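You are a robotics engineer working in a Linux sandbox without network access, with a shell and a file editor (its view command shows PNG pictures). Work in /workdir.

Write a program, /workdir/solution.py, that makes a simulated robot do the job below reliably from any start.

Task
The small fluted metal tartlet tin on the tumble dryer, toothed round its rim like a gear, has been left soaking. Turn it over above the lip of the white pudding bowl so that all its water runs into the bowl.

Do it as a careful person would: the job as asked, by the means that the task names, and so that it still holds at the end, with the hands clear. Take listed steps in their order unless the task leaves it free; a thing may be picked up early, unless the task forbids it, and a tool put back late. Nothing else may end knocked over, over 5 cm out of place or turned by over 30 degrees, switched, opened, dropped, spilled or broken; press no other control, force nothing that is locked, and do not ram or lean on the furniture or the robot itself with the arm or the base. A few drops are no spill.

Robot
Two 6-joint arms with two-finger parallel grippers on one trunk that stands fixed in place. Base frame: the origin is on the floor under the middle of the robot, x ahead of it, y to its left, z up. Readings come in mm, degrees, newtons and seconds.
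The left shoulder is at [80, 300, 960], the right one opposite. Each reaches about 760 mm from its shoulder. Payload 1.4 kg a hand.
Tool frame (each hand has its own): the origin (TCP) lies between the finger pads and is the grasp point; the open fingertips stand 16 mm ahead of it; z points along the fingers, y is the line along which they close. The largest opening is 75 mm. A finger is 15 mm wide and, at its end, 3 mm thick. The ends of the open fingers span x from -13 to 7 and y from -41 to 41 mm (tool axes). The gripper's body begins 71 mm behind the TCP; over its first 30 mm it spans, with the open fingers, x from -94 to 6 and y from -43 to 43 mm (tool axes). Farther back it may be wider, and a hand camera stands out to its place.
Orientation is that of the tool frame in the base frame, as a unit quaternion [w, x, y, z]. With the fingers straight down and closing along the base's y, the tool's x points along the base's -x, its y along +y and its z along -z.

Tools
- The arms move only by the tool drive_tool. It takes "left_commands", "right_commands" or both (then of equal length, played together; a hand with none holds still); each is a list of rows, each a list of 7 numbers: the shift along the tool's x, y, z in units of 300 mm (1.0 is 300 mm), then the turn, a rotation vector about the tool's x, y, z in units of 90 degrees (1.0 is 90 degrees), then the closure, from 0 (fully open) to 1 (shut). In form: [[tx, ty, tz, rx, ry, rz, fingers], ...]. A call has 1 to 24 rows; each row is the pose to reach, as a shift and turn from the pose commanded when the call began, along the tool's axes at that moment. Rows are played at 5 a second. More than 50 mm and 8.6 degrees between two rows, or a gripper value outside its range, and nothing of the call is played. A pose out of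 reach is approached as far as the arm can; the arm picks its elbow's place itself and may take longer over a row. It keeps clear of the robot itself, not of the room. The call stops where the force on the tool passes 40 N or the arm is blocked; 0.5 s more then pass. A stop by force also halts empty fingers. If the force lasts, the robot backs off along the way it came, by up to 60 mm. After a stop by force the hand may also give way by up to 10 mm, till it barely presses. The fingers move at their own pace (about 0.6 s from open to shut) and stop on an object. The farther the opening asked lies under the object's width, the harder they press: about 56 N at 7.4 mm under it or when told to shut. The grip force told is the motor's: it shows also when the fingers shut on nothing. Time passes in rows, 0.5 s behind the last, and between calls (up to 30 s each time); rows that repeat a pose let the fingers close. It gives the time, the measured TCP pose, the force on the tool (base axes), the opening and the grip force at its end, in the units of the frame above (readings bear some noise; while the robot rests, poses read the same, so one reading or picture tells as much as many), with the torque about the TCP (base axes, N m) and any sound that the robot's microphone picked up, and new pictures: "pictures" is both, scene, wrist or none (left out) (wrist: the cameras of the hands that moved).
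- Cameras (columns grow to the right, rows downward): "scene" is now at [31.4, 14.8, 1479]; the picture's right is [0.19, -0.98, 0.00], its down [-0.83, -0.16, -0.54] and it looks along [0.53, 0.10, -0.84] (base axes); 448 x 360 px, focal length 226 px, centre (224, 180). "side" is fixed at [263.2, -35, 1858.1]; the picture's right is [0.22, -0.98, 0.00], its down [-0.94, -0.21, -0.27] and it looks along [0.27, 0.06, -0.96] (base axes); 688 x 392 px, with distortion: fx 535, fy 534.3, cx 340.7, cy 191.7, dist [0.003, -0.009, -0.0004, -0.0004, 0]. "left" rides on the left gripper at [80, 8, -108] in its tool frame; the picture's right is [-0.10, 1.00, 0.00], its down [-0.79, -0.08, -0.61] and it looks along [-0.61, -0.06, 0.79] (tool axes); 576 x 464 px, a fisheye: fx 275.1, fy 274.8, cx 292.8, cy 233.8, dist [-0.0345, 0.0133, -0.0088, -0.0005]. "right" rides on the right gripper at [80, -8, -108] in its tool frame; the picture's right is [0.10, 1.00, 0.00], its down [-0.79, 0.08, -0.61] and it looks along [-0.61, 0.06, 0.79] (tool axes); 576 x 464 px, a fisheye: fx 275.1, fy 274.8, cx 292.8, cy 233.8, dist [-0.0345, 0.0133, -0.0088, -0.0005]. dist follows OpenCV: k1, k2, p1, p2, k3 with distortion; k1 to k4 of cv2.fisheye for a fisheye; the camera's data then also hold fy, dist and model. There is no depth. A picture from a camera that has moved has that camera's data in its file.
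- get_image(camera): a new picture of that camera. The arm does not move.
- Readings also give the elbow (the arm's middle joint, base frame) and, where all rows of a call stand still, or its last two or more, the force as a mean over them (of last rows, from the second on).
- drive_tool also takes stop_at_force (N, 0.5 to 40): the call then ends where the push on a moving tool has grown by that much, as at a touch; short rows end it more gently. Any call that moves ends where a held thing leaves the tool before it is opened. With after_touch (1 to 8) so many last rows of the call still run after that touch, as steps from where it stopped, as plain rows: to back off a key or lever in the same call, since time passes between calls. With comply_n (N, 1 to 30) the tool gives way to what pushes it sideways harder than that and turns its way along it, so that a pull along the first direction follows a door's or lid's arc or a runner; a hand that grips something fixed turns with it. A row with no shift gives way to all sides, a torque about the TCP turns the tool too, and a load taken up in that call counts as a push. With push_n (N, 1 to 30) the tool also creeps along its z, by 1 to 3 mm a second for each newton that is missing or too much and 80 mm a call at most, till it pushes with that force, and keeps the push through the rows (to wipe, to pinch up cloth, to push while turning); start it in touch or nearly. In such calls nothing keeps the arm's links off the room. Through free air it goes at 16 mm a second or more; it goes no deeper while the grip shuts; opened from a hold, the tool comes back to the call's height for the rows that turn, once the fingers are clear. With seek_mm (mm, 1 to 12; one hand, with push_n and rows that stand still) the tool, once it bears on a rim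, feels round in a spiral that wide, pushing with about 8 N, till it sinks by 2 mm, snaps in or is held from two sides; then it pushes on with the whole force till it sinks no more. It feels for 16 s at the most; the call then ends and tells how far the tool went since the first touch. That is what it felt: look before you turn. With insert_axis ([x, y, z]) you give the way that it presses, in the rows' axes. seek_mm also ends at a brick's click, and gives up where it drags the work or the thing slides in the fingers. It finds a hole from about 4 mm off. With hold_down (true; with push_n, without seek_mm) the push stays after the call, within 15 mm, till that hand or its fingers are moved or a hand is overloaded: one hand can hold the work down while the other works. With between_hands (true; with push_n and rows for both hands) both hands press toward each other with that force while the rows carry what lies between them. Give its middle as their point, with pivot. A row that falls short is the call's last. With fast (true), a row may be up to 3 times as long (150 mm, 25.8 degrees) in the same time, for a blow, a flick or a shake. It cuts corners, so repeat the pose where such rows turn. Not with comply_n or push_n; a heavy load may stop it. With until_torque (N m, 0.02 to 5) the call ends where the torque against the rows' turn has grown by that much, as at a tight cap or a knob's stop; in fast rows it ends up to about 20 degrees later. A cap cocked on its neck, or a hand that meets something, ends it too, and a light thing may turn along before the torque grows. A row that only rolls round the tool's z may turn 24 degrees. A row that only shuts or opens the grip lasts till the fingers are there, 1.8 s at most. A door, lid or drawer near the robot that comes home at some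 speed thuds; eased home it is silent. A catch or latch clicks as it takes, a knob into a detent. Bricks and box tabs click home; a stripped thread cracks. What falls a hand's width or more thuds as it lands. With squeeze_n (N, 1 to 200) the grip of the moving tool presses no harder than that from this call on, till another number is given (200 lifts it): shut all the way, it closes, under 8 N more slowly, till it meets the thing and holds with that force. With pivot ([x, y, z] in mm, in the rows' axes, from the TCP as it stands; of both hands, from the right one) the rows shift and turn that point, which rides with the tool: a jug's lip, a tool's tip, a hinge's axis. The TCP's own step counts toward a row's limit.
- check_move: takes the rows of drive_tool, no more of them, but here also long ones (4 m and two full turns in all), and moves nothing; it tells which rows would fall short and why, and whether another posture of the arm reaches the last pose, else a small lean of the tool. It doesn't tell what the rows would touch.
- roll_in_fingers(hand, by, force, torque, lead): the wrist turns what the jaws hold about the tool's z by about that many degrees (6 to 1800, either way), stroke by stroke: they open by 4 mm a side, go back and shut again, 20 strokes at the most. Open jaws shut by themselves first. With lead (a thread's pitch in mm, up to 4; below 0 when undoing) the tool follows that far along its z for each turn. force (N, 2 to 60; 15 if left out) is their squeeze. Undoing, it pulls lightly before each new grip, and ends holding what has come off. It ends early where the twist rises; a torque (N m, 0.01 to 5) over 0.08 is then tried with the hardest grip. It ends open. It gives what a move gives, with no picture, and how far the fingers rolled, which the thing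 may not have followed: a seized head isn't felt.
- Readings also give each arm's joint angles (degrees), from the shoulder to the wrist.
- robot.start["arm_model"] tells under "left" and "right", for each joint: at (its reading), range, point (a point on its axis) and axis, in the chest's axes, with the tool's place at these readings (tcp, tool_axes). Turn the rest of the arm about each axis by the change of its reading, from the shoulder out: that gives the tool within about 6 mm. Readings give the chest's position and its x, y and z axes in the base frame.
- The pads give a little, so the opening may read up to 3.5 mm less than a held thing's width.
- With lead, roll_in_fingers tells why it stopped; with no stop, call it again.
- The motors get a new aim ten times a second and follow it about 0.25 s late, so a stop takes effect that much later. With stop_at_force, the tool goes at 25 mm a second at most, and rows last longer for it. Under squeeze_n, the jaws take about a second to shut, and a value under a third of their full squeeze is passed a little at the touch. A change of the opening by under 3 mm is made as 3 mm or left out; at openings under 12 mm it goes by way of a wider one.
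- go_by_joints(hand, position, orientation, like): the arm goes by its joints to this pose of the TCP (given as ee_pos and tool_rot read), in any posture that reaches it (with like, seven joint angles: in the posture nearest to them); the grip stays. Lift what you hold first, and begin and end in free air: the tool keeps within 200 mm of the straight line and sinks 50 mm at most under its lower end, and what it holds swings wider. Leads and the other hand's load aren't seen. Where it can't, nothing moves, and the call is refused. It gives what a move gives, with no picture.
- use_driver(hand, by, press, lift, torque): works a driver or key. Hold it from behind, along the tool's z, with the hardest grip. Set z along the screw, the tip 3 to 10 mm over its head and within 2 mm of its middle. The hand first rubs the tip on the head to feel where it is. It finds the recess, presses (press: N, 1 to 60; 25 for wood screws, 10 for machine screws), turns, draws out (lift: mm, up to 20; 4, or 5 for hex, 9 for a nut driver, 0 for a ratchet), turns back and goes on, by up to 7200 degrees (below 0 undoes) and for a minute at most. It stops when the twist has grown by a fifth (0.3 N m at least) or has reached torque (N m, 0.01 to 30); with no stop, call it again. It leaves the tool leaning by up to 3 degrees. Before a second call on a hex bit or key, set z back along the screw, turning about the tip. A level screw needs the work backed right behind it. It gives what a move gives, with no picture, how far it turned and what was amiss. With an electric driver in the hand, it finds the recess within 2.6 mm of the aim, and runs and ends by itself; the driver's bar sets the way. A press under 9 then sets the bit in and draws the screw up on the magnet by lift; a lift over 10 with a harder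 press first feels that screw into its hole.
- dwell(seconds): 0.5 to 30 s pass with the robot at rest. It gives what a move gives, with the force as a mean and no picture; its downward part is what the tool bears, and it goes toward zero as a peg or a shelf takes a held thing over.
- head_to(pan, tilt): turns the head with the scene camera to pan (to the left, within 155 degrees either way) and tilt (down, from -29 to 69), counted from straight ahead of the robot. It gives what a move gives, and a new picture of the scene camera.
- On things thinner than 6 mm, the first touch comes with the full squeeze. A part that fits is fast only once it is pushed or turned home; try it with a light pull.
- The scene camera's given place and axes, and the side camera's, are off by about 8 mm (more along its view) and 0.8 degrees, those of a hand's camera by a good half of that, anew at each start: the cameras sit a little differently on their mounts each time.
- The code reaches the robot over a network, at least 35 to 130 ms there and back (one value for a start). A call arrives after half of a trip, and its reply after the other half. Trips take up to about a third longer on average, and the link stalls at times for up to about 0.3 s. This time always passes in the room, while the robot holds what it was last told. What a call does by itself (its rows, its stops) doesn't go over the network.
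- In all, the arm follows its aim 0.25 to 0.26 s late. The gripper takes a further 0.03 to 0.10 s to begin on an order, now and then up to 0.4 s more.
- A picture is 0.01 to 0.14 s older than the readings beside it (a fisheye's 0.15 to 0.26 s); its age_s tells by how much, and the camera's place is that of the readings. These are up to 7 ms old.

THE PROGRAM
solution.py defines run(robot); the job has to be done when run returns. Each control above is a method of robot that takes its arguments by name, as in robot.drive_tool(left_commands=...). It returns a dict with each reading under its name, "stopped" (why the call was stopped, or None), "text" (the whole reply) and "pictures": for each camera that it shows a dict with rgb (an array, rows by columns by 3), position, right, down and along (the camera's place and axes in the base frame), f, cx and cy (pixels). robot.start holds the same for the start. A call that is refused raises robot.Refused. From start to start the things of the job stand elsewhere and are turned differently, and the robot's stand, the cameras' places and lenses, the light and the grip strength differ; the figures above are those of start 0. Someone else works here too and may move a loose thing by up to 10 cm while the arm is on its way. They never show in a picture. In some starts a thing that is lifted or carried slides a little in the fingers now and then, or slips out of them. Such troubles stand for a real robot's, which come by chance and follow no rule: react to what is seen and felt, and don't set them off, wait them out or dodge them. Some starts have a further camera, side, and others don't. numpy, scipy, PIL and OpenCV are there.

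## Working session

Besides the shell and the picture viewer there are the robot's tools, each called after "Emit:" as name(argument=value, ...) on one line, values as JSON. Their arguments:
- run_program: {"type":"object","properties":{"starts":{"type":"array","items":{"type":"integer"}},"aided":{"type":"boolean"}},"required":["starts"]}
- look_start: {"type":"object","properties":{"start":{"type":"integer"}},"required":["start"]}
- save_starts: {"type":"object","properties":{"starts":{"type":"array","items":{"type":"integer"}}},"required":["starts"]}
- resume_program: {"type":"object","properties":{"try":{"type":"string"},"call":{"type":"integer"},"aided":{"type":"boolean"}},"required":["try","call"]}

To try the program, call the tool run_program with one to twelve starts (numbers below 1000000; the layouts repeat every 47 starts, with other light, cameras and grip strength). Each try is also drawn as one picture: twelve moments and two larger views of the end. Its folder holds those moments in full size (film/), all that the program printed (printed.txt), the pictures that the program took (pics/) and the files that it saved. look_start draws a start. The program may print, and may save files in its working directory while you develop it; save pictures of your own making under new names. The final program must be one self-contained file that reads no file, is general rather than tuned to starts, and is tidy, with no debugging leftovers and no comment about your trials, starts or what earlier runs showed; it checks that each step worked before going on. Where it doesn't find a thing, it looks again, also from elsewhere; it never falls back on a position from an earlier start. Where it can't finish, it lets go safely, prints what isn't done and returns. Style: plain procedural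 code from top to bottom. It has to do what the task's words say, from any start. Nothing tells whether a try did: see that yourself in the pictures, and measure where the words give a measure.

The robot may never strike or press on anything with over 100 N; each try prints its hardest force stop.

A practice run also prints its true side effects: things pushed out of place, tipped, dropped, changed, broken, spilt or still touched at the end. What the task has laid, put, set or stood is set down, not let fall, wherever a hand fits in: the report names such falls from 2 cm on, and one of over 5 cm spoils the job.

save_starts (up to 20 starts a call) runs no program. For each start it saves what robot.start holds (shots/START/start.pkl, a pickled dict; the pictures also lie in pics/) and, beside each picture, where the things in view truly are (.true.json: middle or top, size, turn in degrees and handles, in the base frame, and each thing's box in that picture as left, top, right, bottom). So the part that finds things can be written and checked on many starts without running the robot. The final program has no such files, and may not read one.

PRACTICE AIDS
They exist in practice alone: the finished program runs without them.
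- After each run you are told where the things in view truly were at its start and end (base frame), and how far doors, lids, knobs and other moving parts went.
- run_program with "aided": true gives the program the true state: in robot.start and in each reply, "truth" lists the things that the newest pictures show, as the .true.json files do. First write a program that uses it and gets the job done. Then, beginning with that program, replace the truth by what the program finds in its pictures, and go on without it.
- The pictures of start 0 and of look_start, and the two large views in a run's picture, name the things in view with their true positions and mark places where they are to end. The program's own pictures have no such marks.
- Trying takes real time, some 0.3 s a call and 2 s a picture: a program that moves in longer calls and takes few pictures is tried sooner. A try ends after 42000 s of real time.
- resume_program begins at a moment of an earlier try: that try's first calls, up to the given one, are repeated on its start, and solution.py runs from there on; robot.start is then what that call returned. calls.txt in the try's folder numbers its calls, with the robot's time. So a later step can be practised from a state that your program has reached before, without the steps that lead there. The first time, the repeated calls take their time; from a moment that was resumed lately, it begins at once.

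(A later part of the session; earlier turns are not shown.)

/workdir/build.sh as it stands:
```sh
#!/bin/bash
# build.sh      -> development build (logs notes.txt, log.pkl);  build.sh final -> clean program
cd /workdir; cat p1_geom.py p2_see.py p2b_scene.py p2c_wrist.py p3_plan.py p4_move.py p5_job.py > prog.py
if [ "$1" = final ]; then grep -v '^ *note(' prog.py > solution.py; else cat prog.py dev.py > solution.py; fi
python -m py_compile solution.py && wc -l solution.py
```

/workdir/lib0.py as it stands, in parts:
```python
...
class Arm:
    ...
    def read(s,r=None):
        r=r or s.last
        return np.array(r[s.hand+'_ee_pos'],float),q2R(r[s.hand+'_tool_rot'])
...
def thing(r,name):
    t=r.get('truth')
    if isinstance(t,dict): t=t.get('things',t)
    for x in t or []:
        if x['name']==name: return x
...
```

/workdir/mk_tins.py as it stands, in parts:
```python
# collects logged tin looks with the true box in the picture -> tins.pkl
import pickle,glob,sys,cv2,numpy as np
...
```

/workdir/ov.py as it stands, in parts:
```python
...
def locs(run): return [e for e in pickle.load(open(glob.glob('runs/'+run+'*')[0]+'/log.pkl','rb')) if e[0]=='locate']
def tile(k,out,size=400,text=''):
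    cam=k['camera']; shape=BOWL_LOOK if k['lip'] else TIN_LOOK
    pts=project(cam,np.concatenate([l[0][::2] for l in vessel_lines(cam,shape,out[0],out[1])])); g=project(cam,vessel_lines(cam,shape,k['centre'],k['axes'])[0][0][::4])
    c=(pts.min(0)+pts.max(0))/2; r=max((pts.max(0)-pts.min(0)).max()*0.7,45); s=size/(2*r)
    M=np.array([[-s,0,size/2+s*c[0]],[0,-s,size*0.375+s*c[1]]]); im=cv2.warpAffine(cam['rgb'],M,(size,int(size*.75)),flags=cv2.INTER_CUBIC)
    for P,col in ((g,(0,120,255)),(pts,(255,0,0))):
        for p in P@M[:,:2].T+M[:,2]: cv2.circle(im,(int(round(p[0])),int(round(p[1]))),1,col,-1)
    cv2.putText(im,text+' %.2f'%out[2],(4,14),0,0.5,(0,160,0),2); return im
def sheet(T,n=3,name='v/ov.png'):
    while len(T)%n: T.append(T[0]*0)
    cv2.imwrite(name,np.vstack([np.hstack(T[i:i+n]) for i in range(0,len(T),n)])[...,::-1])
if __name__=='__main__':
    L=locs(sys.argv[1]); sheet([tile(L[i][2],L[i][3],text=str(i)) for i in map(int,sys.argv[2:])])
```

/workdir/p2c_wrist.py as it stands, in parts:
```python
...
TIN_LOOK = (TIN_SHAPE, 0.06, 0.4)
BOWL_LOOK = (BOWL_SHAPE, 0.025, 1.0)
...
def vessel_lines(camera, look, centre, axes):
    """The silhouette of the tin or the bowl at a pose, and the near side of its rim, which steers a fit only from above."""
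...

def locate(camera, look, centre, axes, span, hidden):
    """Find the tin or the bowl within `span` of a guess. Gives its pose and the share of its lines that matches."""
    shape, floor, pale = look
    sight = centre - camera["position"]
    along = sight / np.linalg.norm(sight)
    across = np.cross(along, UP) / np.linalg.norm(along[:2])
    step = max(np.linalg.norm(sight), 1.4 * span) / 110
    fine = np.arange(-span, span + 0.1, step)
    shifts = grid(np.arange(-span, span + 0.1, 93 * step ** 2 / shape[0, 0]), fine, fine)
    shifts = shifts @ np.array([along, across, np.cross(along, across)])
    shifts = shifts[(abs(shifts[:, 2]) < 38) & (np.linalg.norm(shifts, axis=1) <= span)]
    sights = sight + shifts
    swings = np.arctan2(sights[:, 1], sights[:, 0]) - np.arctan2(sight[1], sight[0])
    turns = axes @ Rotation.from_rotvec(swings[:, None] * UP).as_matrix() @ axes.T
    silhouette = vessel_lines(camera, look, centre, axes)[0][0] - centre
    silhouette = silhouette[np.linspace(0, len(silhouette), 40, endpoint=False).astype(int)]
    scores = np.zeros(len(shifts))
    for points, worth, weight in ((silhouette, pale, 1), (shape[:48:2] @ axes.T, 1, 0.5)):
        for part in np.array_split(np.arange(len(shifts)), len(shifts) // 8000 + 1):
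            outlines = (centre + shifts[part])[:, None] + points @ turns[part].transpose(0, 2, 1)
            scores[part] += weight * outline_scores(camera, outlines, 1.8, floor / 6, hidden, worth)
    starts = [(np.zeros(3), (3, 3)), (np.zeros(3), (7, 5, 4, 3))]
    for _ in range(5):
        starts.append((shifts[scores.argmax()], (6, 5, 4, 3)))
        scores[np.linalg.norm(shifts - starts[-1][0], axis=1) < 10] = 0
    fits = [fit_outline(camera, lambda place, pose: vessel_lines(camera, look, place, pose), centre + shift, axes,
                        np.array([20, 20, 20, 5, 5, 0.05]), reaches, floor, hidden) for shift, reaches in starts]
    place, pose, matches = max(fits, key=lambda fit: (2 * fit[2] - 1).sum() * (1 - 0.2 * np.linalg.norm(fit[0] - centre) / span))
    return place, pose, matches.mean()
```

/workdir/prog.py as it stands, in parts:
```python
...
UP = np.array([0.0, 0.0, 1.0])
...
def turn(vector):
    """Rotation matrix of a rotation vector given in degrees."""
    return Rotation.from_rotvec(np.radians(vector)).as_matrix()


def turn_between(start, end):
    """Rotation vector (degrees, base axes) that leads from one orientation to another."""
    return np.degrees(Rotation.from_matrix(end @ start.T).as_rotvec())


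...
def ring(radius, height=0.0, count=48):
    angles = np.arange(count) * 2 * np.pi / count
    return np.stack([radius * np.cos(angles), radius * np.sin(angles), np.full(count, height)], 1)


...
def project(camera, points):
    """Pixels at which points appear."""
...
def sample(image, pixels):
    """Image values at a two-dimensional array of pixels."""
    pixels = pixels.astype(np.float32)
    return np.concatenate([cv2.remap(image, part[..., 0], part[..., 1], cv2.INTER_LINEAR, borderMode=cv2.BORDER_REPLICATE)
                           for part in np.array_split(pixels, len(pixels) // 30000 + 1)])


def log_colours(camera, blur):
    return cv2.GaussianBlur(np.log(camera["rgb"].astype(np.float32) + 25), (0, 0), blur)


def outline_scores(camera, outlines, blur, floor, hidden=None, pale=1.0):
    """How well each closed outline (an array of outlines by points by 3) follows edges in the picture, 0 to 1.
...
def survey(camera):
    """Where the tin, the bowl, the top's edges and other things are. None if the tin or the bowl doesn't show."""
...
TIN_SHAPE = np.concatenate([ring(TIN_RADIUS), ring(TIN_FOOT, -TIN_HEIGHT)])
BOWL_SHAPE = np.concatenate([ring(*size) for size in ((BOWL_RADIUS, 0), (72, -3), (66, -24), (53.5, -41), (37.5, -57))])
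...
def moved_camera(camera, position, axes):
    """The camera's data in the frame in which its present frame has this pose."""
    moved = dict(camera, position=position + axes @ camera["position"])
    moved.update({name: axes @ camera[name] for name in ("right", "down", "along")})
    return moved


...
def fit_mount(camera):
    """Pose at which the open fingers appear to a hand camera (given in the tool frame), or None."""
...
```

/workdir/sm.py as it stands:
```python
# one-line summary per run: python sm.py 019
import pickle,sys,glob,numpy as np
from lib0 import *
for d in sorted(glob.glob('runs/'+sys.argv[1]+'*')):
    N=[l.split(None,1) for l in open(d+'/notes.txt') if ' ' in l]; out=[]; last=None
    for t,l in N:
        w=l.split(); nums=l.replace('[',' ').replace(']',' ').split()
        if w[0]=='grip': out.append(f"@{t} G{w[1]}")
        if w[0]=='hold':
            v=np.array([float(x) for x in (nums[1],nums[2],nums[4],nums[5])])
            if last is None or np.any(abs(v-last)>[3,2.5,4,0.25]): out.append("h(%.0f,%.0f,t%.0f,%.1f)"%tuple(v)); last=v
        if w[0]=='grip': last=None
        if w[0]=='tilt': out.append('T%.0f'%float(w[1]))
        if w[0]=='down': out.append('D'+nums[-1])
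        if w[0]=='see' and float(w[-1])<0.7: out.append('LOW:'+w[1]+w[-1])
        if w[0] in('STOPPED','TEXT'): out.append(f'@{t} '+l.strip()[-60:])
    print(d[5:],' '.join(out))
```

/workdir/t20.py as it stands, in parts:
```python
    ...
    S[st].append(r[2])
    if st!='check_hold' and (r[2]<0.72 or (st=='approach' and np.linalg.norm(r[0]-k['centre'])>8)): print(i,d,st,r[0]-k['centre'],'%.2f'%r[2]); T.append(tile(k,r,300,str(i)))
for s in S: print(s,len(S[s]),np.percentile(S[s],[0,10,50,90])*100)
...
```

View /workdir/v/ov.png

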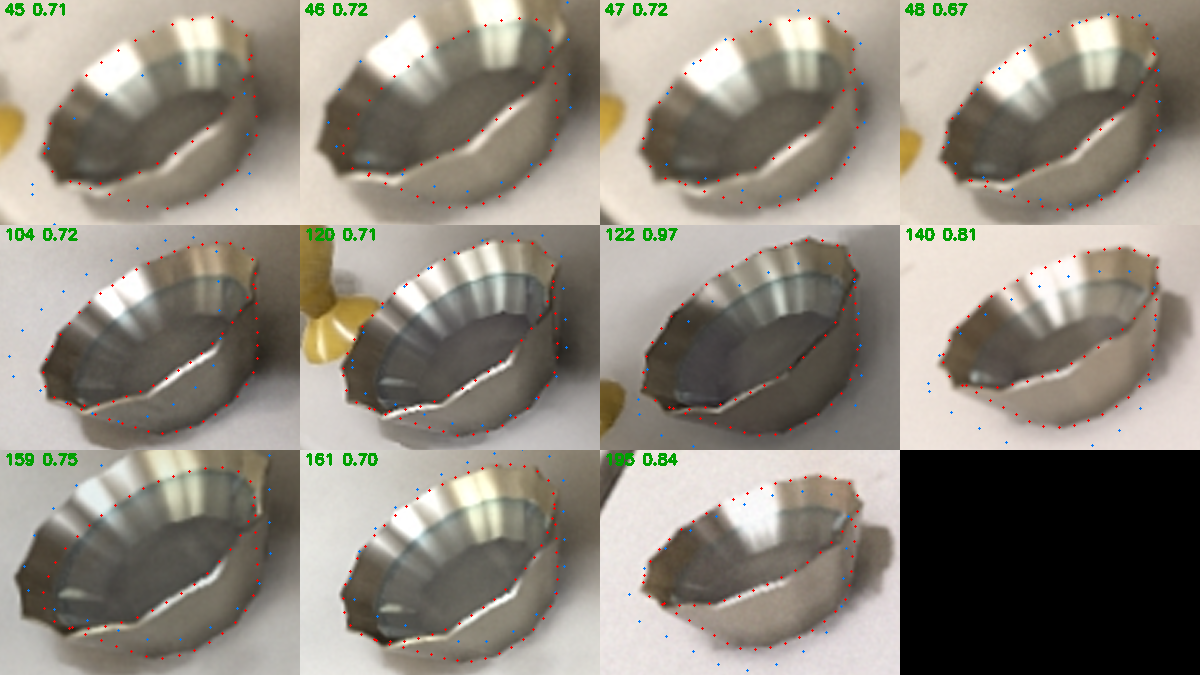

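```bash
cd /workdir && cat > t21.py <<'E'
from ov import *
from multiprocessing import Pool
src=open('p2c_wrist.py').read(); src=src[src.index('def locate'):]; src=src[:src.index('    place, pose, matches = max')]+'    return fits\n'
exec(src.replace('def locate','def cands'))
D=pickle.load(open('tins.pkl','rb')); D+=[x for x in pickle.load(open('tins_side.pkl','rb')) if x[1]!='check_hold']
def one(i):
    d,st,k,r,t=D[i]; h=np.unpackbits(k['hidden']).reshape(464,576).astype(np.float32); cam=k['camera']
    span=70 if k['span']>50 else 30 if 'hold' in st else 50
    light=log_colours(cam,0.7).mean(2); out=[]
    for place,pose,m in cands(cam,TIN_LOOK,k['centre'],k['axes'],span,h):
        pts,nor=vessel_lines(cam,TIN_LOOK,place,pose)[0][:2]; B={}
        for off in (3,4,6):
            px=(project(cam,pts)+off*nor)[None]; o=sample(light,px)[0]; free=sample(h,px)[0]<0.5
            for th in (0.03,0.06,0.1): B[off,th]=((abs(np.roll(o,1)-np.roll(o,-1))>th)&free).sum()
        out.append((place,m.sum(),len(m),np.linalg.norm(place-k['centre'])/span,B))
    return out
if __name__=='__main__':
    cv2.setNumThreads(1)
    with Pool(2) as p: O=p.map(one,range(len(D)))
    pickle.dump(O,open('cands.pkl','wb')); print(len(O))
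E
time python t21.py; cat > t22.py <<'E'
import pickle,numpy as np
np.set_printoptions(precision=2,suppress=True,linewidth=200)
D=pickle.load(open('tins.pkl','rb')); n=len(D); D+=[x for x in pickle.load(open('tins_side.pkl','rb')) if x[1]!='check_hold']
O=pickle.load(open('cands.pkl','rb'))
def rank(c,key,lam,q=0.5): return ((c[1]-q*c[2])*2-lam*c[4][key])*(1-0.2*c[3])
tr=[]
for i,(x,o) in enumerate(zip(D,O)):
    tr.append(x[2]['centre'] if i in(46,159) else max(o,key=lambda c:rank(c,(4,0.06),0))[0])
for key,lam,q in [((4,.06),0,.5)]+[(k,l,q) for k in ((3,.06),(4,.03),(4,.06),(4,.1),(6,.03),(6,.06)) for l,q in ((1,.5),(1,.35),(2,.2))]:
    M=[]
    for o,t in zip(O,tr):
        g=[rank(c,key,lam,q) for c in o if np.linalg.norm(c[0]-t)<8]; b=[rank(c,key,lam,q) for c in o if np.linalg.norm(c[0]-t)>=12]
        M.append((max(g)-max(b))/o[0][2] if b and g else 1)
    M=np.array(M); w=np.argsort(M)[:6]; print(key,lam,q,w,M[w])
E
python t22.py
```

```text
407
(4, 0.06) 0 0.5 [159  46  47 120 157  45] [-0.05 -0.02  0.01  0.04  0.05  0.06]
(3, 0.06) 1 0.5 [387  46 119 313 159 399] [-0.27 -0.02  0.02  0.05  0.06  0.08]
(3, 0.06) 1 0.35 [387 119  46 391 219 356] [-0.14  0.    0.04  0.07  0.09  0.1 ]
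(3, 0.06) 2 0.2 [387 119   9 355 219  71] [-0.37 -0.1   0.01  0.02  0.03  0.03]
(4, 0.03) 1 0.5 [387 389 159 120 119  46] [-0.28 -0.06 -0.05 -0.01 -0.    0.  ]
(4, 0.03) 1 0.35 [387 119 159 389 120  46] [-0.14 -0.02  0.02  0.03  0.06  0.07]
(4, 0.03) 2 0.2 [387 119 389   9 219 356] [-0.37 -0.15 -0.14 -0.02 -0.01 -0.01]
(4, 0.06) 1 0.5 [387 119 159 313  46 389] [-0.18  0.02  0.03  0.03  0.03  0.05]
(4, 0.06) 1 0.35 [387 119 391 159  46 399] [-0.04  0.    0.05  0.1   0.1   0.11]
(4, 0.06) 2 0.2 [387 119 391 355   9 399] [-0.17 -0.1  -0.01  0.    0.01  0.02]
(4, 0.1) 1 0.5 [387 119 159  46  47 313] [-0.09  0.02  0.03  0.04  0.05  0.08]
(4, 0.1) 1 0.35 [119 391 387 356  47  71] [-0.    0.01  0.05  0.08  0.09  0.09]
(4, 0.1) 2 0.2 [119 391   9  71 394 387] [-0.12 -0.1  -0.01 -0.01 -0.    0.  ]
(6, 0.03) 1 0.5 [387 389  46 120 159 119] [-0.25 -0.03 -0.02 -0.02 -0.01  0.01]
(6, 0.03) 1 0.35 [387 119  46 120 389 159] [-0.11  0.    0.04  0.05  0.05  0.06]
(6, 0.03) 2 0.2 [387 119 389 400 402 170] [-0.32 -0.11 -0.09 -0.06 -0.01 -0.01]
(6, 0.06) 1 0.5 [387 119 170 389  47 399] [-0.2   0.    0.01  0.03  0.04  0.06]
(6, 0.06) 1 0.35 [387 119 391 170 219  47] [-0.06 -0.02  0.06  0.08  0.09  0.09]
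(6, 0.06) 2 0.2 [387 119 170 219 399 391] [-0.21 -0.14 -0.09 -0.01 -0.    0.  ]
real	1m31.776s
user	2m54.649s
sys	0m6.590s
```

```bash
cd /workdir && cat > t23.py <<'E'
from t21 import *
O=pickle.load(open('cands.pkl','rb')); T=[]
for i in map(int,sys.argv[1:]):
    d,st,k,r,t=D[i]; seen=[]
    for c in sorted(O[i],key=lambda c:-(2*c[1]-c[2])):
        if all(np.linalg.norm(c[0]-s)>8 for s in seen) and len(seen)<3:
            seen.append(c[0]); T.append(tile(k,(c[0],np.eye(3),c[1]/c[2]),300,'%d n%d b%d d%.1f'%(i,c[2],c[4][4,0.06],c[3])))
    while len(T)%3: T.append(T[0]*0)
sheet(T,3)
E
python t23.py 387 119 391 313
```

```text
(no output)
```

View /workdir/v/ov.png

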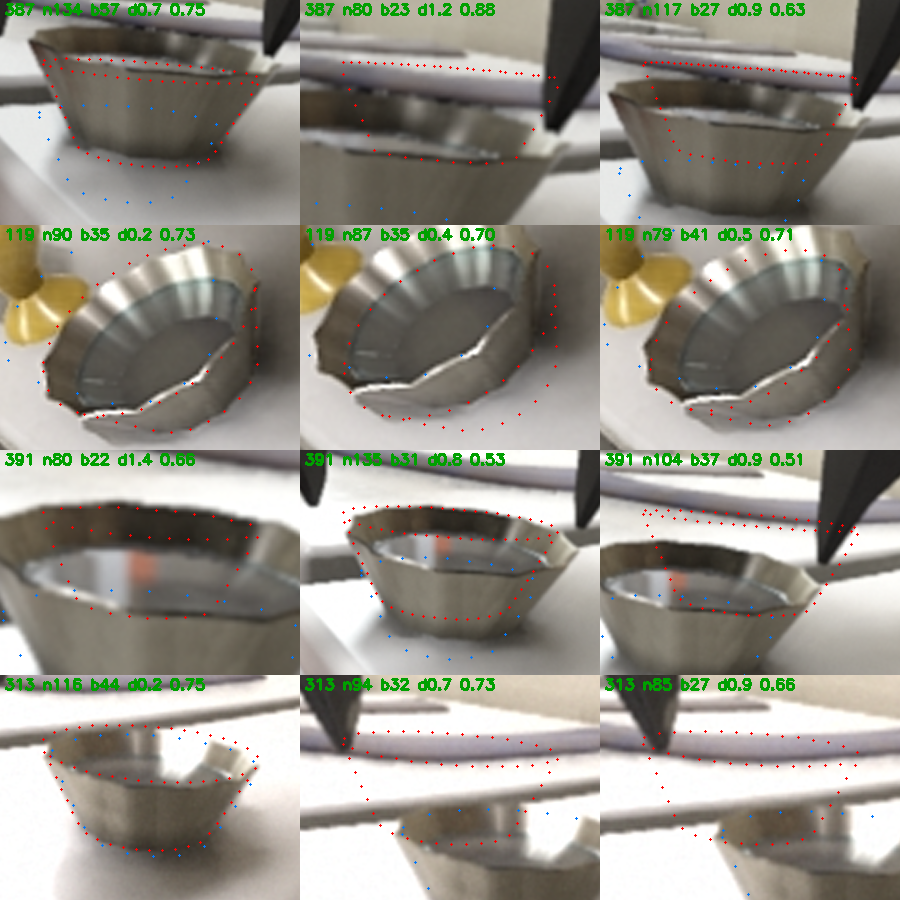

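```bash
cd /workdir && python - <<'E'
s=open('t21.py').read()
s=s.replace("        out.append((place,","""        for blur in (0.8,1.3):
          for fl in (0.01,0.02):
            rings=np.array([ring(31.0-0.49*z,-z) for z in np.arange(3,12,0.7)])
            x,y,z=pose.T@(cam['position']-place); R=pose@turn([0,0,np.degrees(np.arctan2(y,x))])
            B['w',blur,fl]=outline_scores(cam,rings@R.T+place,blur,fl,h).max()
            B['f',blur,fl]=outline_scores(cam,rings[:,12:37]@R.T+place,blur,fl,h).max()
        out.append((place,""")
open('t21.py','w').write(s)
s=open('t22.py').read()
s=s[:s.index('for key,lam,q in')]+'''
def rk(c,key,mu,lam): return (2*c[1]-c[2]+mu*c[2]*c[4][key]-lam*c[4][4,0.1])*(1-0.2*c[3])
for key in (('w',.8,.01),('w',1.3,.01),('w',.8,.02),('w',1.3,.02),('f',.8,.01),('f',1.3,.02)):
  for mu,lam in ((0.5,0),(1,0),(1,.6)):
    M=[]
    for i,(o,t) in enumerate(zip(O,tr)):
        g=[rk(c,key,mu,lam) for c in o if np.linalg.norm(c[0]-t)<8]; b=[rk(c,key,mu,lam) for c in o if np.linalg.norm(c[0]-t)>=12]
        M.append((max(g)-max(b))/o[0][2] if b and g and i not in(387,391) else 1)
    M=np.array(M); w=np.argsort(M)[:6]; print(key,mu,lam,w,M[w])
for i in (46,159,47,120,119): print(i,[(round(np.linalg.norm(c[0]-tr[i])),round(c[1]/c[2],2),round(c[4]['w',.8,.01],2)) for c in O[i]])
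'''
open('t22.py','w').write(s)
E
python t21.py; python t22.py
```

```text
407
('w', 0.8, 0.01) 0.5 0 [ 46 359 159  45  47 157] [0.03 0.04 0.04 0.06 0.06 0.06]
('w', 0.8, 0.01) 1 0 [359 280 194 389 259 250] [-0.11 -0.08 -0.04 -0.03 -0.01  0.  ]
('w', 0.8, 0.01) 1 0.6 [359 280 389 259 250 170] [-0.14 -0.08 -0.08 -0.06 -0.03 -0.03]
('w', 1.3, 0.01) 0.5 0 [157  46  47  45 159 119] [0.03 0.04 0.04 0.05 0.05 0.06]
('w', 1.3, 0.01) 1 0 [280 359 194 389 170 259] [-0.1  -0.05 -0.03 -0.02 -0.01  0.  ]
('w', 1.3, 0.01) 1 0.6 [280 359 170 389 119 259] [-0.11 -0.08 -0.08 -0.07 -0.05 -0.04]
('w', 0.8, 0.02) 0.5 0 [ 46 159 359  47  45 157] [0.01 0.03 0.03 0.06 0.07 0.07]
('w', 0.8, 0.02) 1 0 [359 280 389 173 259 250] [-0.12 -0.11 -0.05 -0.04 -0.04 -0.04]
('w', 0.8, 0.02) 1 0.6 [359 280 389 259 170 250] [-0.15 -0.12 -0.1  -0.08 -0.08 -0.07]
('w', 1.3, 0.02) 0.5 0 [ 46  47 159 157  45 119] [0.01 0.03 0.04 0.04 0.05 0.06]
('w', 1.3, 0.02) 1 0 [280 359 170 389 259 173] [-0.13 -0.07 -0.03 -0.03 -0.02  0.  ]
('w', 1.3, 0.02) 1 0.6 [280 170 359 389 259 119] [-0.13 -0.1  -0.09 -0.08 -0.06 -0.05]
('f', 0.8, 0.01) 0.5 0 [ 46  47  45  48 159 119] [-0.04 -0.03 -0.01  0.    0.01  0.01]
('f', 0.8, 0.01) 1 0 [ 48 119 356  45  47  46] [-0.09 -0.08 -0.08 -0.08 -0.07 -0.04]
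('f', 0.8, 0.01) 1 0.6 [119 356  47 313  45  48] [-0.14 -0.1  -0.06 -0.04 -0.03 -0.03]
('f', 1.3, 0.02) 0.5 0 [ 46  47 159 119  48  45] [-0.08 -0.06 -0.04 -0.01 -0.    0.  ]
('f', 1.3, 0.02) 1 0 [119  47  46  48 356  45] [-0.13 -0.13 -0.12 -0.1  -0.08 -0.06]
('f', 1.3, 0.02) 1 0.6 [119 356  46 313  47 173] [-0.19 -0.1  -0.07 -0.06 -0.05 -0.05]
46 [(4, np.float64(0.65), np.float64(0.54)), (5, np.float64(0.65), np.float64(0.52)), (5, np.float64(0.66), np.float64(0.53)), (45, np.float64(0.51), np.float64(0.61)), (4, np.float64(0.66), np.float64(0.52)), (20, np.float64(0.67), np.float64(0.59)), (27, np.float64(0.72), np.float64(0.55))]
159 [(4, np.float64(0.63), np.float64(0.63)), (4, np.float64(0.67), np.float64(0.6)), (4, np.float64(0.64), np.float64(0.6)), (42, np.float64(0.51), np.float64(0.71)), (29, np.float64(0.75), np.float64(0.54)), (57, np.float64(0.42), np.float64(0.66)), (29, np.float64(0.75), np.float64(0.54))]
47 [(0, np.float64(0.72), np.float64(0.64)), (1, np.float64(0.72), np.float64(0.64)), (0, np.float64(0.72), np.float64(0.64)), (0, np.float64(0.72), np.float64(0.64)), (1, np.float64(0.72), np.float64(0.64)), (27, np.float64(0.76), np.float64(0.63)), (23, np.float64(0.72), np.float64(0.7))]
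120 [(0, np.float64(0.7), np.float64(0.54)), (0, np.float64(0.7), np.float64(0.56)), (0, np.float64(0.71), np.float64(0.55)), (0, np.float64(0.71), np.float64(0.56)), (30, np.float64(0.74), np.float64(0.51)), (30, np.float64(0.75), np.float64(0.5)), (27, np.float64(0.52), np.float64(0.64))]
119 [(14, np.float64(0.33), np.float64(0.44)), (20, np.float64(0.34), np.float64(0.36)), (20, np.float64(0.7), np.float64(0.66)), (19, np.float64(0.69), np.float64(0.65)), (0, np.float64(0.73), np.float64(0.7)), (32, np.float64(0.71), np.float64(0.58)), (15, np.float64(0.66), np.float64(0.71))]
```

```bash
cd /workdir && python - <<'E'
s=open('t22.py').read()
s=s[:s.index('def rk')]+'''
def rk(c,q,lam,pr,key): return (c[1]-q*c[2]-lam*c[4][key])*(1-pr*c[3])
R=[]
for q in (0.5,0.4,0.3,0.2,0.1):
  for lam,key in [(0,(4,.1))]+[(l,k) for l in (0.2,0.4) for k in ((4,.06),(4,.1),(3,.1),(6,.1))]:
   for pr in (0.2,0.35):
    M=[]
    for i,(o,t) in enumerate(zip(O,tr)):
        g=[rk(c,q,lam,pr,key) for c in o if np.linalg.norm(c[0]-t)<8]; b=[rk(c,q,lam,pr,key) for c in o if np.linalg.norm(c[0]-t)>=12]
        M.append((max(g)-max(b))/max(g) if b and g and i not in(387,391) else 1)
    M=np.array(M); w=np.argsort(M)[:6]; R.append((M[w].mean(),q,lam,key,pr,w,M[w]))
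R.sort(key=lambda r:-r[0])
for r in R[:6]+[r for r in R if r[2]==0]: print(*r[1:])
'''
open('t24.py','w').write(s)
E
python t24.py
```

```text
0.5 0.4 (6, 0.1) 0.35 [119 389 157  47 159  46] [0.21 0.23 0.24 0.27 0.32 0.37]
0.5 0.4 (6, 0.1) 0.2 [119  47 157 389 159  14] [0.19 0.23 0.24 0.25 0.26 0.29]
0.4 0.4 (4, 0.06) 0.35 [119 389 159 399  46   9] [0.11 0.22 0.25 0.26 0.27 0.27]
0.4 0.4 (6, 0.1) 0.35 [119 157 389  47 356   9] [0.1  0.14 0.25 0.25 0.26 0.29]
0.4 0.4 (4, 0.06) 0.2 [119 159  46 389  14   9] [0.08 0.18 0.21 0.24 0.25 0.25]
0.4 0.4 (3, 0.1) 0.35 [119 157  47 389   9 356] [0.08 0.15 0.2  0.25 0.25 0.25]
0.3 0 (4, 0.1) 0.35 [157 119  45  47 356 159] [0.06 0.12 0.13 0.14 0.14 0.14]
0.4 0 (4, 0.1) 0.35 [157 159  47  46  45 119] [0.07 0.08 0.11 0.12 0.15 0.17]
0.2 0 (4, 0.1) 0.35 [157 119 356  45 396  47] [0.05 0.09 0.1  0.12 0.13 0.15]
0.1 0 (4, 0.1) 0.35 [157 356 119 396  45 399] [0.04 0.07 0.07 0.08 0.11 0.13]
0.3 0 (4, 0.1) 0.2 [157 159  47  46 119 396] [0.06 0.06 0.09 0.09 0.1  0.11]
0.5 0 (4, 0.1) 0.35 [159  46  47 157  45 120] [-0.06  0.01  0.07  0.1   0.18  0.19]
0.4 0 (4, 0.1) 0.2 [159  46  47 157  45 120] [-0.01  0.04  0.06  0.07  0.13  0.15]
0.2 0 (4, 0.1) 0.2 [396 157 119  71 159 356] [0.03 0.04 0.07 0.09 0.1  0.1 ]
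0.1 0 (4, 0.1) 0.2 [396 157  71 119 356  45] [-0.03  0.04  0.04  0.05  0.07  0.09]
0.5 0 (4, 0.1) 0.2 [159  46  47 120 157  45] [-0.16 -0.07  0.02  0.1   0.1   0.16]
```

```bash
cd /workdir && python - <<'E'
s=open('p2c_wrist.py').read()
s=s.replace('''def locate(camera''','''def unrest(camera, look, centre, axes, hidden):
    """Number of points just outside the silhouette where the picture isn't plain, as is the case round the water's edge."""
    points, normals, _, _ = vessel_lines(camera, look, centre, axes)[0]
    pixels = (project(camera, points) + 6 * normals)[None]
    light = sample(log_colours(camera, 0.7).mean(2), pixels)[0]
    return np.sum((abs(np.roll(light, 1) - np.roll(light, -1)) > 0.1) & (sample(hidden, pixels)[0] < 0.5))


def locate(camera''')
s=s.replace('''    place, pose, matches = max(fits, key=lambda fit: (2 * fit[2] - 1).sum() * (1 - 0.2 * np.linalg.norm(fit[0] - centre) / span))
''','''    merits = [((2 * matches - 1).sum() - 0.8 * unrest(camera, look, place, pose, hidden), np.linalg.norm(place - centre) / span)
              for place, pose, matches in fits]
    place, pose, matches = fits[np.argmax([merit - 0.3 * abs(merit) * far for merit, far in merits])]
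''')
open('p2c_wrist.py','w').write(s)
E
cat > t25.py <<'E'
# bowl refits with the present locate, and first hold after the pinch
from ov import *
from multiprocessing import Pool
np.set_printoptions(precision=1,suppress=True)
def one(e):
    k=e[2]; return locate(k['camera'],BOWL_LOOK,k['centre'],k['axes'],k['span'],k['hidden'].astype(np.float32))
if __name__=='__main__':
    cv2.setNumThreads(1); sh=[]
    for d in sorted(glob.glob('runs/02[12]*')+glob.glob('runs/019*')):
        L=locs(d[5:]); B=[e for e in L if e[2]['lip']]
        with Pool(2) as p: O=p.map(one,B)
        for e,o in zip(B,O):
            sh.append(o[2])
            if np.linalg.norm(o[0]-e[3][0])>3 or o[2]<.75: print(d,e[3][0]-e[2]['centre'],o[0]-e[2]['centre'],e[3][2],o[2])
        if '019' in d: continue
        for a,b in zip(L,L[1:]):
            if 'approach' in a[1] and 'check_hold' in b[1]:
                c=b[2]['camera']; z=np.array(c['along']); z[2]=0; z/=np.linalg.norm(z); F=np.array([z,np.cross(UP,z),UP])
                print(d[5:],'shift',F@(b[3][0]-b[2]['centre']),'turn',F@turn_between(b[2]['axes'],b[3][1]))
    print(np.percentile(sh,[0,10,50]))
E
python t25.py
```

```text
runs/019_start103 [17.7 -4.6  4.7] [17.7 -4.6  4.7] 0.7472527472527473 0.7472527472527473
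021_start103 shift [-0.1 -2.6  1.8] turn [-3.9 -4.2 -0. ]
021_start103 shift [-2.7 -2.5 -0.2] turn [-1.4 -2.3 -0. ]
021_start114 shift [ 2.2 -2.6  0.6] turn [-1.4  0.4 -0. ]
021_start115 shift [ 4.9 -2.2  0.8] turn [-0.8 -1.7  0. ]
runs/022_start108 [-1.1 -2.3 -0.9] [-1.1 -2.3 -0.9] 0.7131782945736435 0.7131782945736435
022_start108 shift [-4.5 -5.3  0.9] turn [-0.5  2.6  0. ]
022_start167 shift [-0.1 -2.  -0.4] turn [-2.6 -5.1  0. ]
022_start168 shift [ 1.4 -1.3 -1.1] turn [-0.8  1.2 -0. ]
022_start169 shift [ 2.7 -2.   0.8] turn [-1.4 -1.4  0. ]
022_start170 shift [-3.3 -4.7  1.1] turn [-1.8  1.6  0. ]
022_start171 shift [ 1.6 -1.9  0.7] turn [-1.3 -0.6 -0. ]
022_start172 shift [0.5 1.8 0.1] turn [ 2.1 -1.9  0. ]
runs/022_start173 [ 8.2  0.1 -5.5] [ 8.2  0.1 -5.5] 0.7449664429530202 0.7449664429530202
022_start173 shift [ 1.2 -3.   1.2] turn [-1.9  0.8  0. ]
[0.7 0.8 0.9]
```

```bash
cd /workdir; cat runs/01[5-9]*/notes.txt runs/02*/notes.txt | grep " down " | sed 's/  */ /g' | awk '{printf "%s ", $NF}'; echo; grep -h " down " runs/022*/notes.txt | sed 's/  */ /g'; cat > t26.py <<'E'
from ov import *
T=[]; ok=[]
for d in sorted(glob.glob('runs/02[12]*')+glob.glob('runs/019*')):
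    L=pickle.load(open(d+'/log.pkl','rb')); st=L[0][3]
    for n,s,k,r in L:
        if n=='get_image' and 'correct_mount' in s:
            h=k['camera']; w,x,y,z=st[h+'_tool_rot']; A=Rotation.from_quat([x,y,z,w]).as_matrix(); cam=moved_camera(st['pictures'][h],-A.T@st[h+'_ee_pos'],A.T)
            ok.append(fit_mount(dict(cam,rgb=r['pictures'][h]['rgb'])) is not None)
    H=[r['pictures']['scene'] for n,s,k,r in L if n=='head_to']
    if '019' in d: continue
    col=[]
    for c in (H[0],H[-1]):
        w=survey(c); p=project(c,w['bowl']-[0,0,20]); M=np.array([[1.6,0,55-1.6*p[0]],[0,1.6,55-1.6*p[1]]]); col.append(cv2.warpAffine(c['rgb'],M,(110,110),flags=cv2.INTER_CUBIC))
    T.append(np.vstack(col))
print(sum(ok),len(ok)); cv2.imwrite('v/m.png',np.hstack(T)[...,::-1])
E
python t26.py
```

```text
4.5] -1.7] 2.5] 0.4] -0.1] -1.2] -1.6] -0.6] 0.2] -2.6] -1.8] ] 3.1] -1.6] -0.6] 7.2] -1.1] -1.7] 5.3] ] -1.1] -1.1] 2.4] 0.7] 1.7] -1.6] 2.4] -0.4] ] -0.9] -0.5] 1.1] -1.2] -0.1] -0.2] ] -1.7] -0.1] -0.2] 0.1] -0.5] 3.8] 
146 down [21.8 15.7 10.5 8.6 8.5 6.1 3.1 0.9 0.7 -0.3 -0.2]
136 down [13.1 11.5 8.4 6.8 5.5 1.2 0.9 1.2 1. ]
123 down [23.1 19.5 16.8 14.1 11.8 8.5 5.4 3. -0.2 -0.9 -1.3 -1.7]
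129 down [20.3 15.9 12.9 10.9 5.8 3.8 1.2 0.7 0.3 -0.1]
137 down [20.6 17.7 14.6 11.1 9. 5.4 2.5 0.7 0.2 -0.2]
130 down [19.4 15.1 12.5 9.4 5.9 3.1 0.4 0.3 0.1]
114 down [18.2 16.8 14. 10.8 7.1 4.5 1.5 -0.2 -0.7 -0.5]
133 down [24.5 21.8 19.9 15.8 15.3 11. 6.8 7. 3.6 3.8]Traceback (most recent call last):
  File "/workdir/t26.py", line 13, in <module>
    w=survey(c); p=project(c,w['bowl']-[0,0,20]); M=np.array([[1.6,0,55-1.6*p[0]],[0,1.6,55-1.6*p[1]]]); col.append(cv2.warpAffine(c['rgb'],M,(110,110),flags=cv2.INTER_CUBIC))
                             ~^^^^^^^^
TypeError: 'NoneType' object is not subscriptable
```

View /workdir/v/m.png

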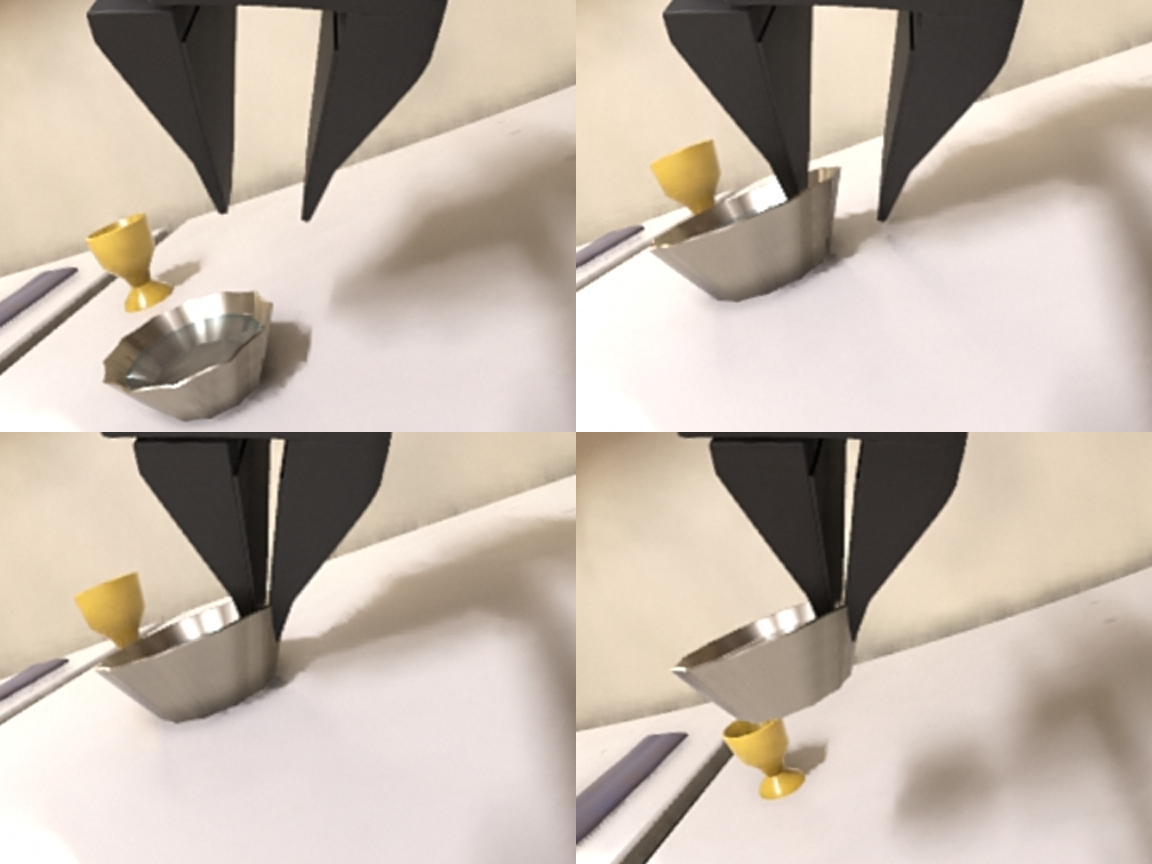

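```bash
cd /workdir && grep -c "survey None" runs/0{16,19,21,22}*/notes.txt | grep -v ":0"; sed -i 's/for c in (H\[0\],H\[-1\]):/for c in ([h for h in H if survey(h)][0],H[-1]):/' t26.py && python t26.py
```

```text
runs/016_start103/notes.txt:3
runs/019_start115/notes.txt:3
runs/022_start167/notes.txt:1
38 38
```

View /workdir/v/m.png

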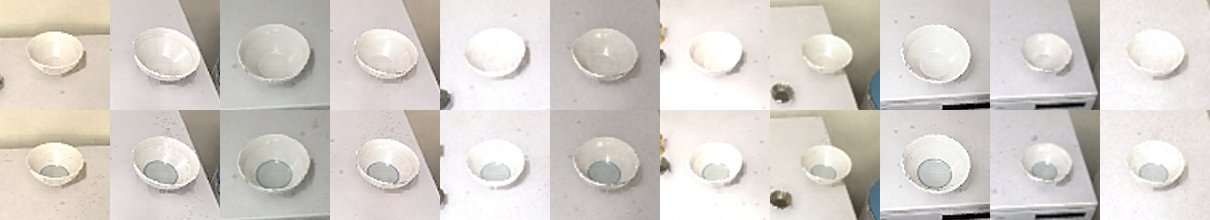

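```bash
cd /workdir && cat > t27.py <<'E'
from ov import *
T=[]
for d in sys.argv[1:]:
    L=pickle.load(open(glob.glob('runs/'+d+'*')[0]+'/log.pkl','rb'))
    H=[r['pictures']['scene'] for n,s,k,r in L if n=='head_to']; col=[]
    w=[survey(h) for h in H if survey(h)][0]
    for c in (H[0],H[-1]):
        p=project(c,w['bowl']-[0,0,20]); M=np.array([[3.,0,190-3*p[0]],[0,3,150-3*p[1]]]); col.append(cv2.warpAffine(c['rgb'],M,(380,300),flags=cv2.INTER_CUBIC))
    T.append(np.vstack(col))
cv2.imwrite('v/m.png',np.hstack(T)[...,::-1])
E
python t27.py 021_start114 022_start171 022_start167
```

```text
(no output)
```

View /workdir/v/m.png

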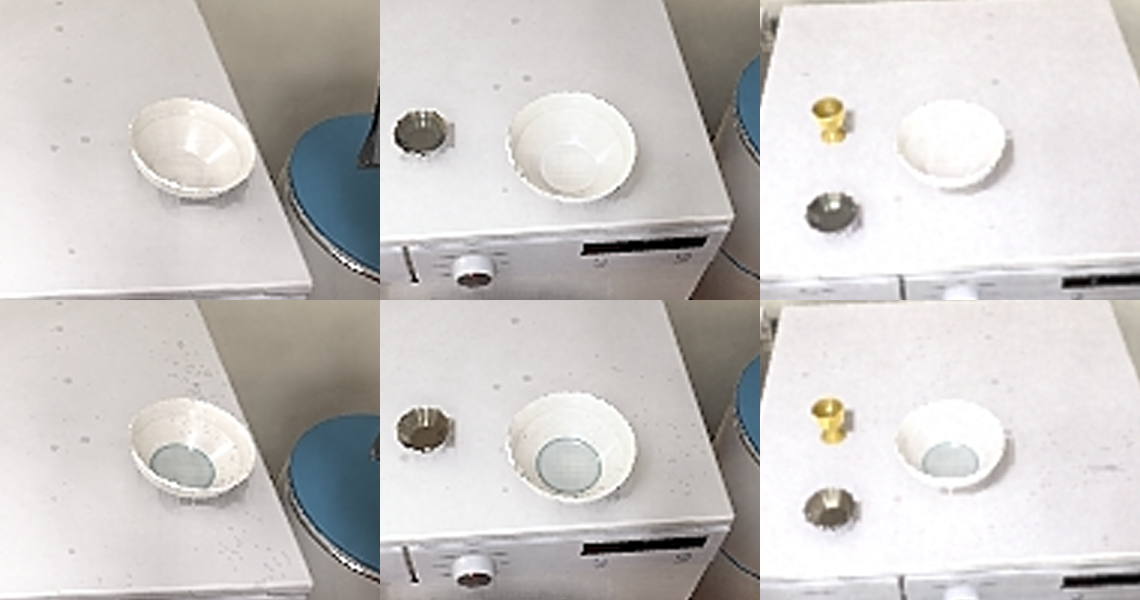

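```bash
cd /workdir && cat >> dev.py <<'E'
_drive = drive
def drive(arm, poses, **o):
    if _PICS and "pour" in [fr.name for fr in _tb.extract_stack()]: o["pictures"] = "both"
    return _drive(arm, poses, **o)
_PICS = True
E
./build.sh; cat > t28.py <<'E'
# new specks between first and last head picture
from ov import *
for a in sys.argv[1:]:
  for d in sorted(glob.glob('runs/'+a+'*')):
    L=pickle.load(open(d+'/log.pkl','rb'))
    H=[(k,r['pictures']['scene']) for n,s,k,r in L if n=='head_to']; b=H[-1][1]; a0=[h for k,h in H if k==H[-1][0]][0]
    w=survey(b) or survey(a0)
    if not w: continue
    hp=lambda c:(lambda l:cv2.medianBlur(l,5)-l)(np.log(c['rgb'].astype(np.float32).mean(2)+25))
    m=np.zeros((360,448),np.uint8); x0,y0=w['corner'][:2]
    cv2.fillPoly(m,[project(b,np.array([[x0+15,y0-20,850],[x0+500,y0-20,850],[x0+500,y0-570,850],[x0+15,y0-570,850]])).astype(np.int32)],1)
    m[cv2.dilate((abs(hp(a0))>0.03).astype(np.uint8),np.ones((5,5),np.uint8))>0]=0
    for shp in (BOWL_SHAPE*1.1+w['bowl'],TIN_SHAPE*1.8+w['tin']): cv2.fillConvexPoly(m,cv2.convexHull(project(b,shp).astype(np.int32)),0)
    z=[(r[h+'_ee_pos'][2]) for n,s,k,r in L if n=='drive_tool' and 'pour' in s for h in ('left','right') if h+'_commands' in k]
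    print(d[5:],int(((hp(b)>0.035)&(m>0)).sum()),end=' | ')
E
python t28.py 016 019 021 022
```

```text
916 solution.py
016_start104 77 | 016_start105 126 | 016_start107 46 | 016_start108 210 | 016_start109 54 | 016_start110 69 | 016_start111 38 | 016_start112 116 | 016_start113 20 | 016_start114 0 | 016_start115 203 | 019_start103 81 | 019_start108 57 | 019_start114 50 | 019_start116 12 | 019_start117 58 | 019_start118 69 | 019_start119 119 | 021_start103 100 | 021_start114 82 | 021_start115 69 | 022_start108 68 | 022_start167 71 | 022_start168 39 | 022_start169 29 | 022_start170 4 | 022_start171 32 | 022_start172 42 | 022_start173 27 | 
```

Emit:
run_program(starts=[114], aided=true)

```text
start 114: the program ran to its end; ended at 191 s after 135 calls; force stops 0; side effects: none; picture: runs/023_start114/film.png
truly, at the start (base frame, mm): tartlet tin middle [443.0, 184.0, 863.0], turned 44.0 degrees; pudding bowl middle [560.0, -268.0, 880.0], turned 96.0 degrees; washing machine start button middle [414.0, 295.0, 760.0], slid to -0.0 (shut 0.0, open 2.0); tumble dryer start button middle [394.0, -335.0, 760.0], slid to -0.0 (shut 0.0, open 2.0); tumble dryer power button middle [394.0, -230.0, 760.0], slid to -0.0 (shut 0.0, open 2.0); washing machine power button middle [414.0, 400.0, 760.0], slid to -0.0 (shut 0.0, open 2.0); tumble dryer water tank middle [468.0, 108.0, 768.0], slid to 0.0 (shut 0.0, open 200.0); tumble dryer program dial middle [386.0, -75.0, 776.0], turned to -0.0 degrees (shut 0.0, open 315.0); washing machine program dial middle [406.0, 555.0, 776.0], turned to -0.0 degrees (shut 0.0, open 315.0); sock middle [669.0, 398.0, 855.0], its own corners (two of the hem, then the upper outer ends) [[526.0, 527.0, 859.0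], [603.0, 336.0, 852.0], [850.0, 313.0, 853.0], [849.0, 393.0, 855.0]], the middle of its top edge [621.0, 418.0, 852.0], 100% lying open; egg cup middle [673.0, 100.0, 877.0], turned -180.0 degrees
truly, at the end (base frame, mm): tartlet tin middle [459.0, 190.0, 863.0], turned 14.0 degrees; pudding bowl middle [560.0, -268.0, 880.0], turned 96.0 degrees; washing machine power button middle [414.0, 400.0, 760.0], slid to -0.0 (shut 0.0, open 2.0); tumble dryer start button middle [394.0, -335.0, 760.0], slid to -0.0 (shut 0.0, open 2.0); washing machine start button middle [414.0, 295.0, 760.0], slid to -0.0 (shut 0.0, open 2.0); washing machine program dial middle [406.0, 555.0, 776.0], turned to -0.0 degrees (shut 0.0, open 315.0); tumble dryer power button middle [394.0, -230.0, 760.0], slid to -0.0 (shut 0.0, open 2.0); sock middle [669.0, 398.0, 855.0], its own corners (two of the hem, then the upper outer ends) [[526.0, 527.0, 859.0], [603.0, 336.0, 852.0], [850.0, 313.0, 853.0], [849.0, 393.0, 855.0]], the middle of its top edge [621.0, 418.0, 852.0], 100% lying open; tumble dryer water tank middle [468.0, 108.0, 768.0], slid to 0.0 (shut 0.0, open 200.0); tumble dryer program dial middle [386.0, -75.0, 776.0], turned to -0.0 degrees (shut 0.0, open 315.0); sock middle [669.0, 668.0, 855.0], its own corners (two of the hem, then the upper outer ends) [[526.0, 797.0, 859.0], [603.0, 606.0, 852.0], [850.0, 583.0, 853.0], [849.0, 663.0, 855.0]], the middle of its top edge [621.0, 688.0, 852.0], 100% lying open; egg cup middle [673.0, 100.0, 877.0], turned -180.0 degrees
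truly, parts that move: washing machine start button slides from 0 (shut) to 2 (open) mm: -0 at the start, -0 to -0 on the way, -0 at the end; tumble dryer start button slides from 0 (shut) to 2 (open) mm: -0 at the start, -0 to -0 on the way, -0 at the end; tumble dryer power button slides from 0 (shut) to 2 (open) mm: -0 at the start, -0 to -0 on the way, -0 at the end; washing machine power button slides from 0 (shut) to 2 (open) mm: -0 at the start, -0 to -0 on the way, -0 at the end; tumble dryer water tank slides from 0 (shut) to 200 (open) mm: 0 at the start, 0 to 0 on the way, 0 at the end; tumble dryer program dial turns from 0 (shut) to 315 (open) degrees: -0 at the start, -0 to -0 on the way, -0 at the end; washing machine program dial turns from 0 (shut) to 315 (open) degrees: -0 at the start, -0 to -0 on the way, -0 at the end
Done.
```

```bash
cd /workdir && python sm.py 023; cat > t29.py <<'E'
from ov import *
from lib0 import thing
L=pickle.load(open(glob.glob('runs/'+sys.argv[1]+'*')[0]+'/log.pkl','rb')); T=[];U=[]
for n,s,k,r in L:
    if n=='drive_tool' and 'pour' in s and r['pictures']:
        h='right' if 'right_commands' in k else 'left'; t=thing(r,'tartlet tin'); b=thing(r,'pudding bowl'); print(r['time'],t and (t['centre'],t['tilt']),list(r['pictures']))
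        c=r['pictures']['scene']; p=project(c,np.array(b['centre'])); M=np.array([[2.2,0,150-2.2*p[0]],[0,2.2,130-2.2*p[1]]]); T.append(cv2.warpAffine(c['rgb'],M,(300,240),flags=cv2.INTER_CUBIC))
        U.append(cv2.resize(r['pictures'][h]['rgb'][::-1,::-1],(300,240),interpolation=cv2.INTER_AREA))
sheet(T[:4]+U[:4]+T[4:8]+U[4:8],4,'v/m.png')
E
python t29.py 023
```

```text
023_start114 @41 G7.0 @68 G7.4 @87 G1.8 h(25,6,t0,1.8) h(27,3,t1,1.8) h(29,-3,t1,1.8) T133 D0.5
117.9 ([553.0, -313.0, 946.0], 15) ['scene', 'right']
119.7 ([563.0, -308.0, 953.0], 29) ['scene', 'right']
121.5 ([571.0, -306.0, 941.0], 43) ['scene', 'right']
123.3 ([572.0, -301.0, 948.0], 58) ['scene', 'right']
125.1 ([574.0, -294.0, 957.0], 74) ['scene', 'right']
126.9 ([575.0, -289.0, 958.0], 85) ['scene', 'right']
128.7 ([576.0, -283.0, 954.0], 94) ['scene', 'right']
130.5 ([576.0, -275.0, 957.0], 105) ['scene', 'right']
132.3 ([580.0, -268.0, 961.0], 118) ['scene', 'right']
133.7 ([584.0, -259.0, 972.0], 128) ['scene', 'right']
140.8 ([572.0, -285.0, 954.0], 88) ['scene', 'right']
145.4 ([566.0, -302.0, 962.0], 44) ['scene', 'right']
149.6 ([547.0, -303.0, 944.0], 2) ['scene', 'right']
```

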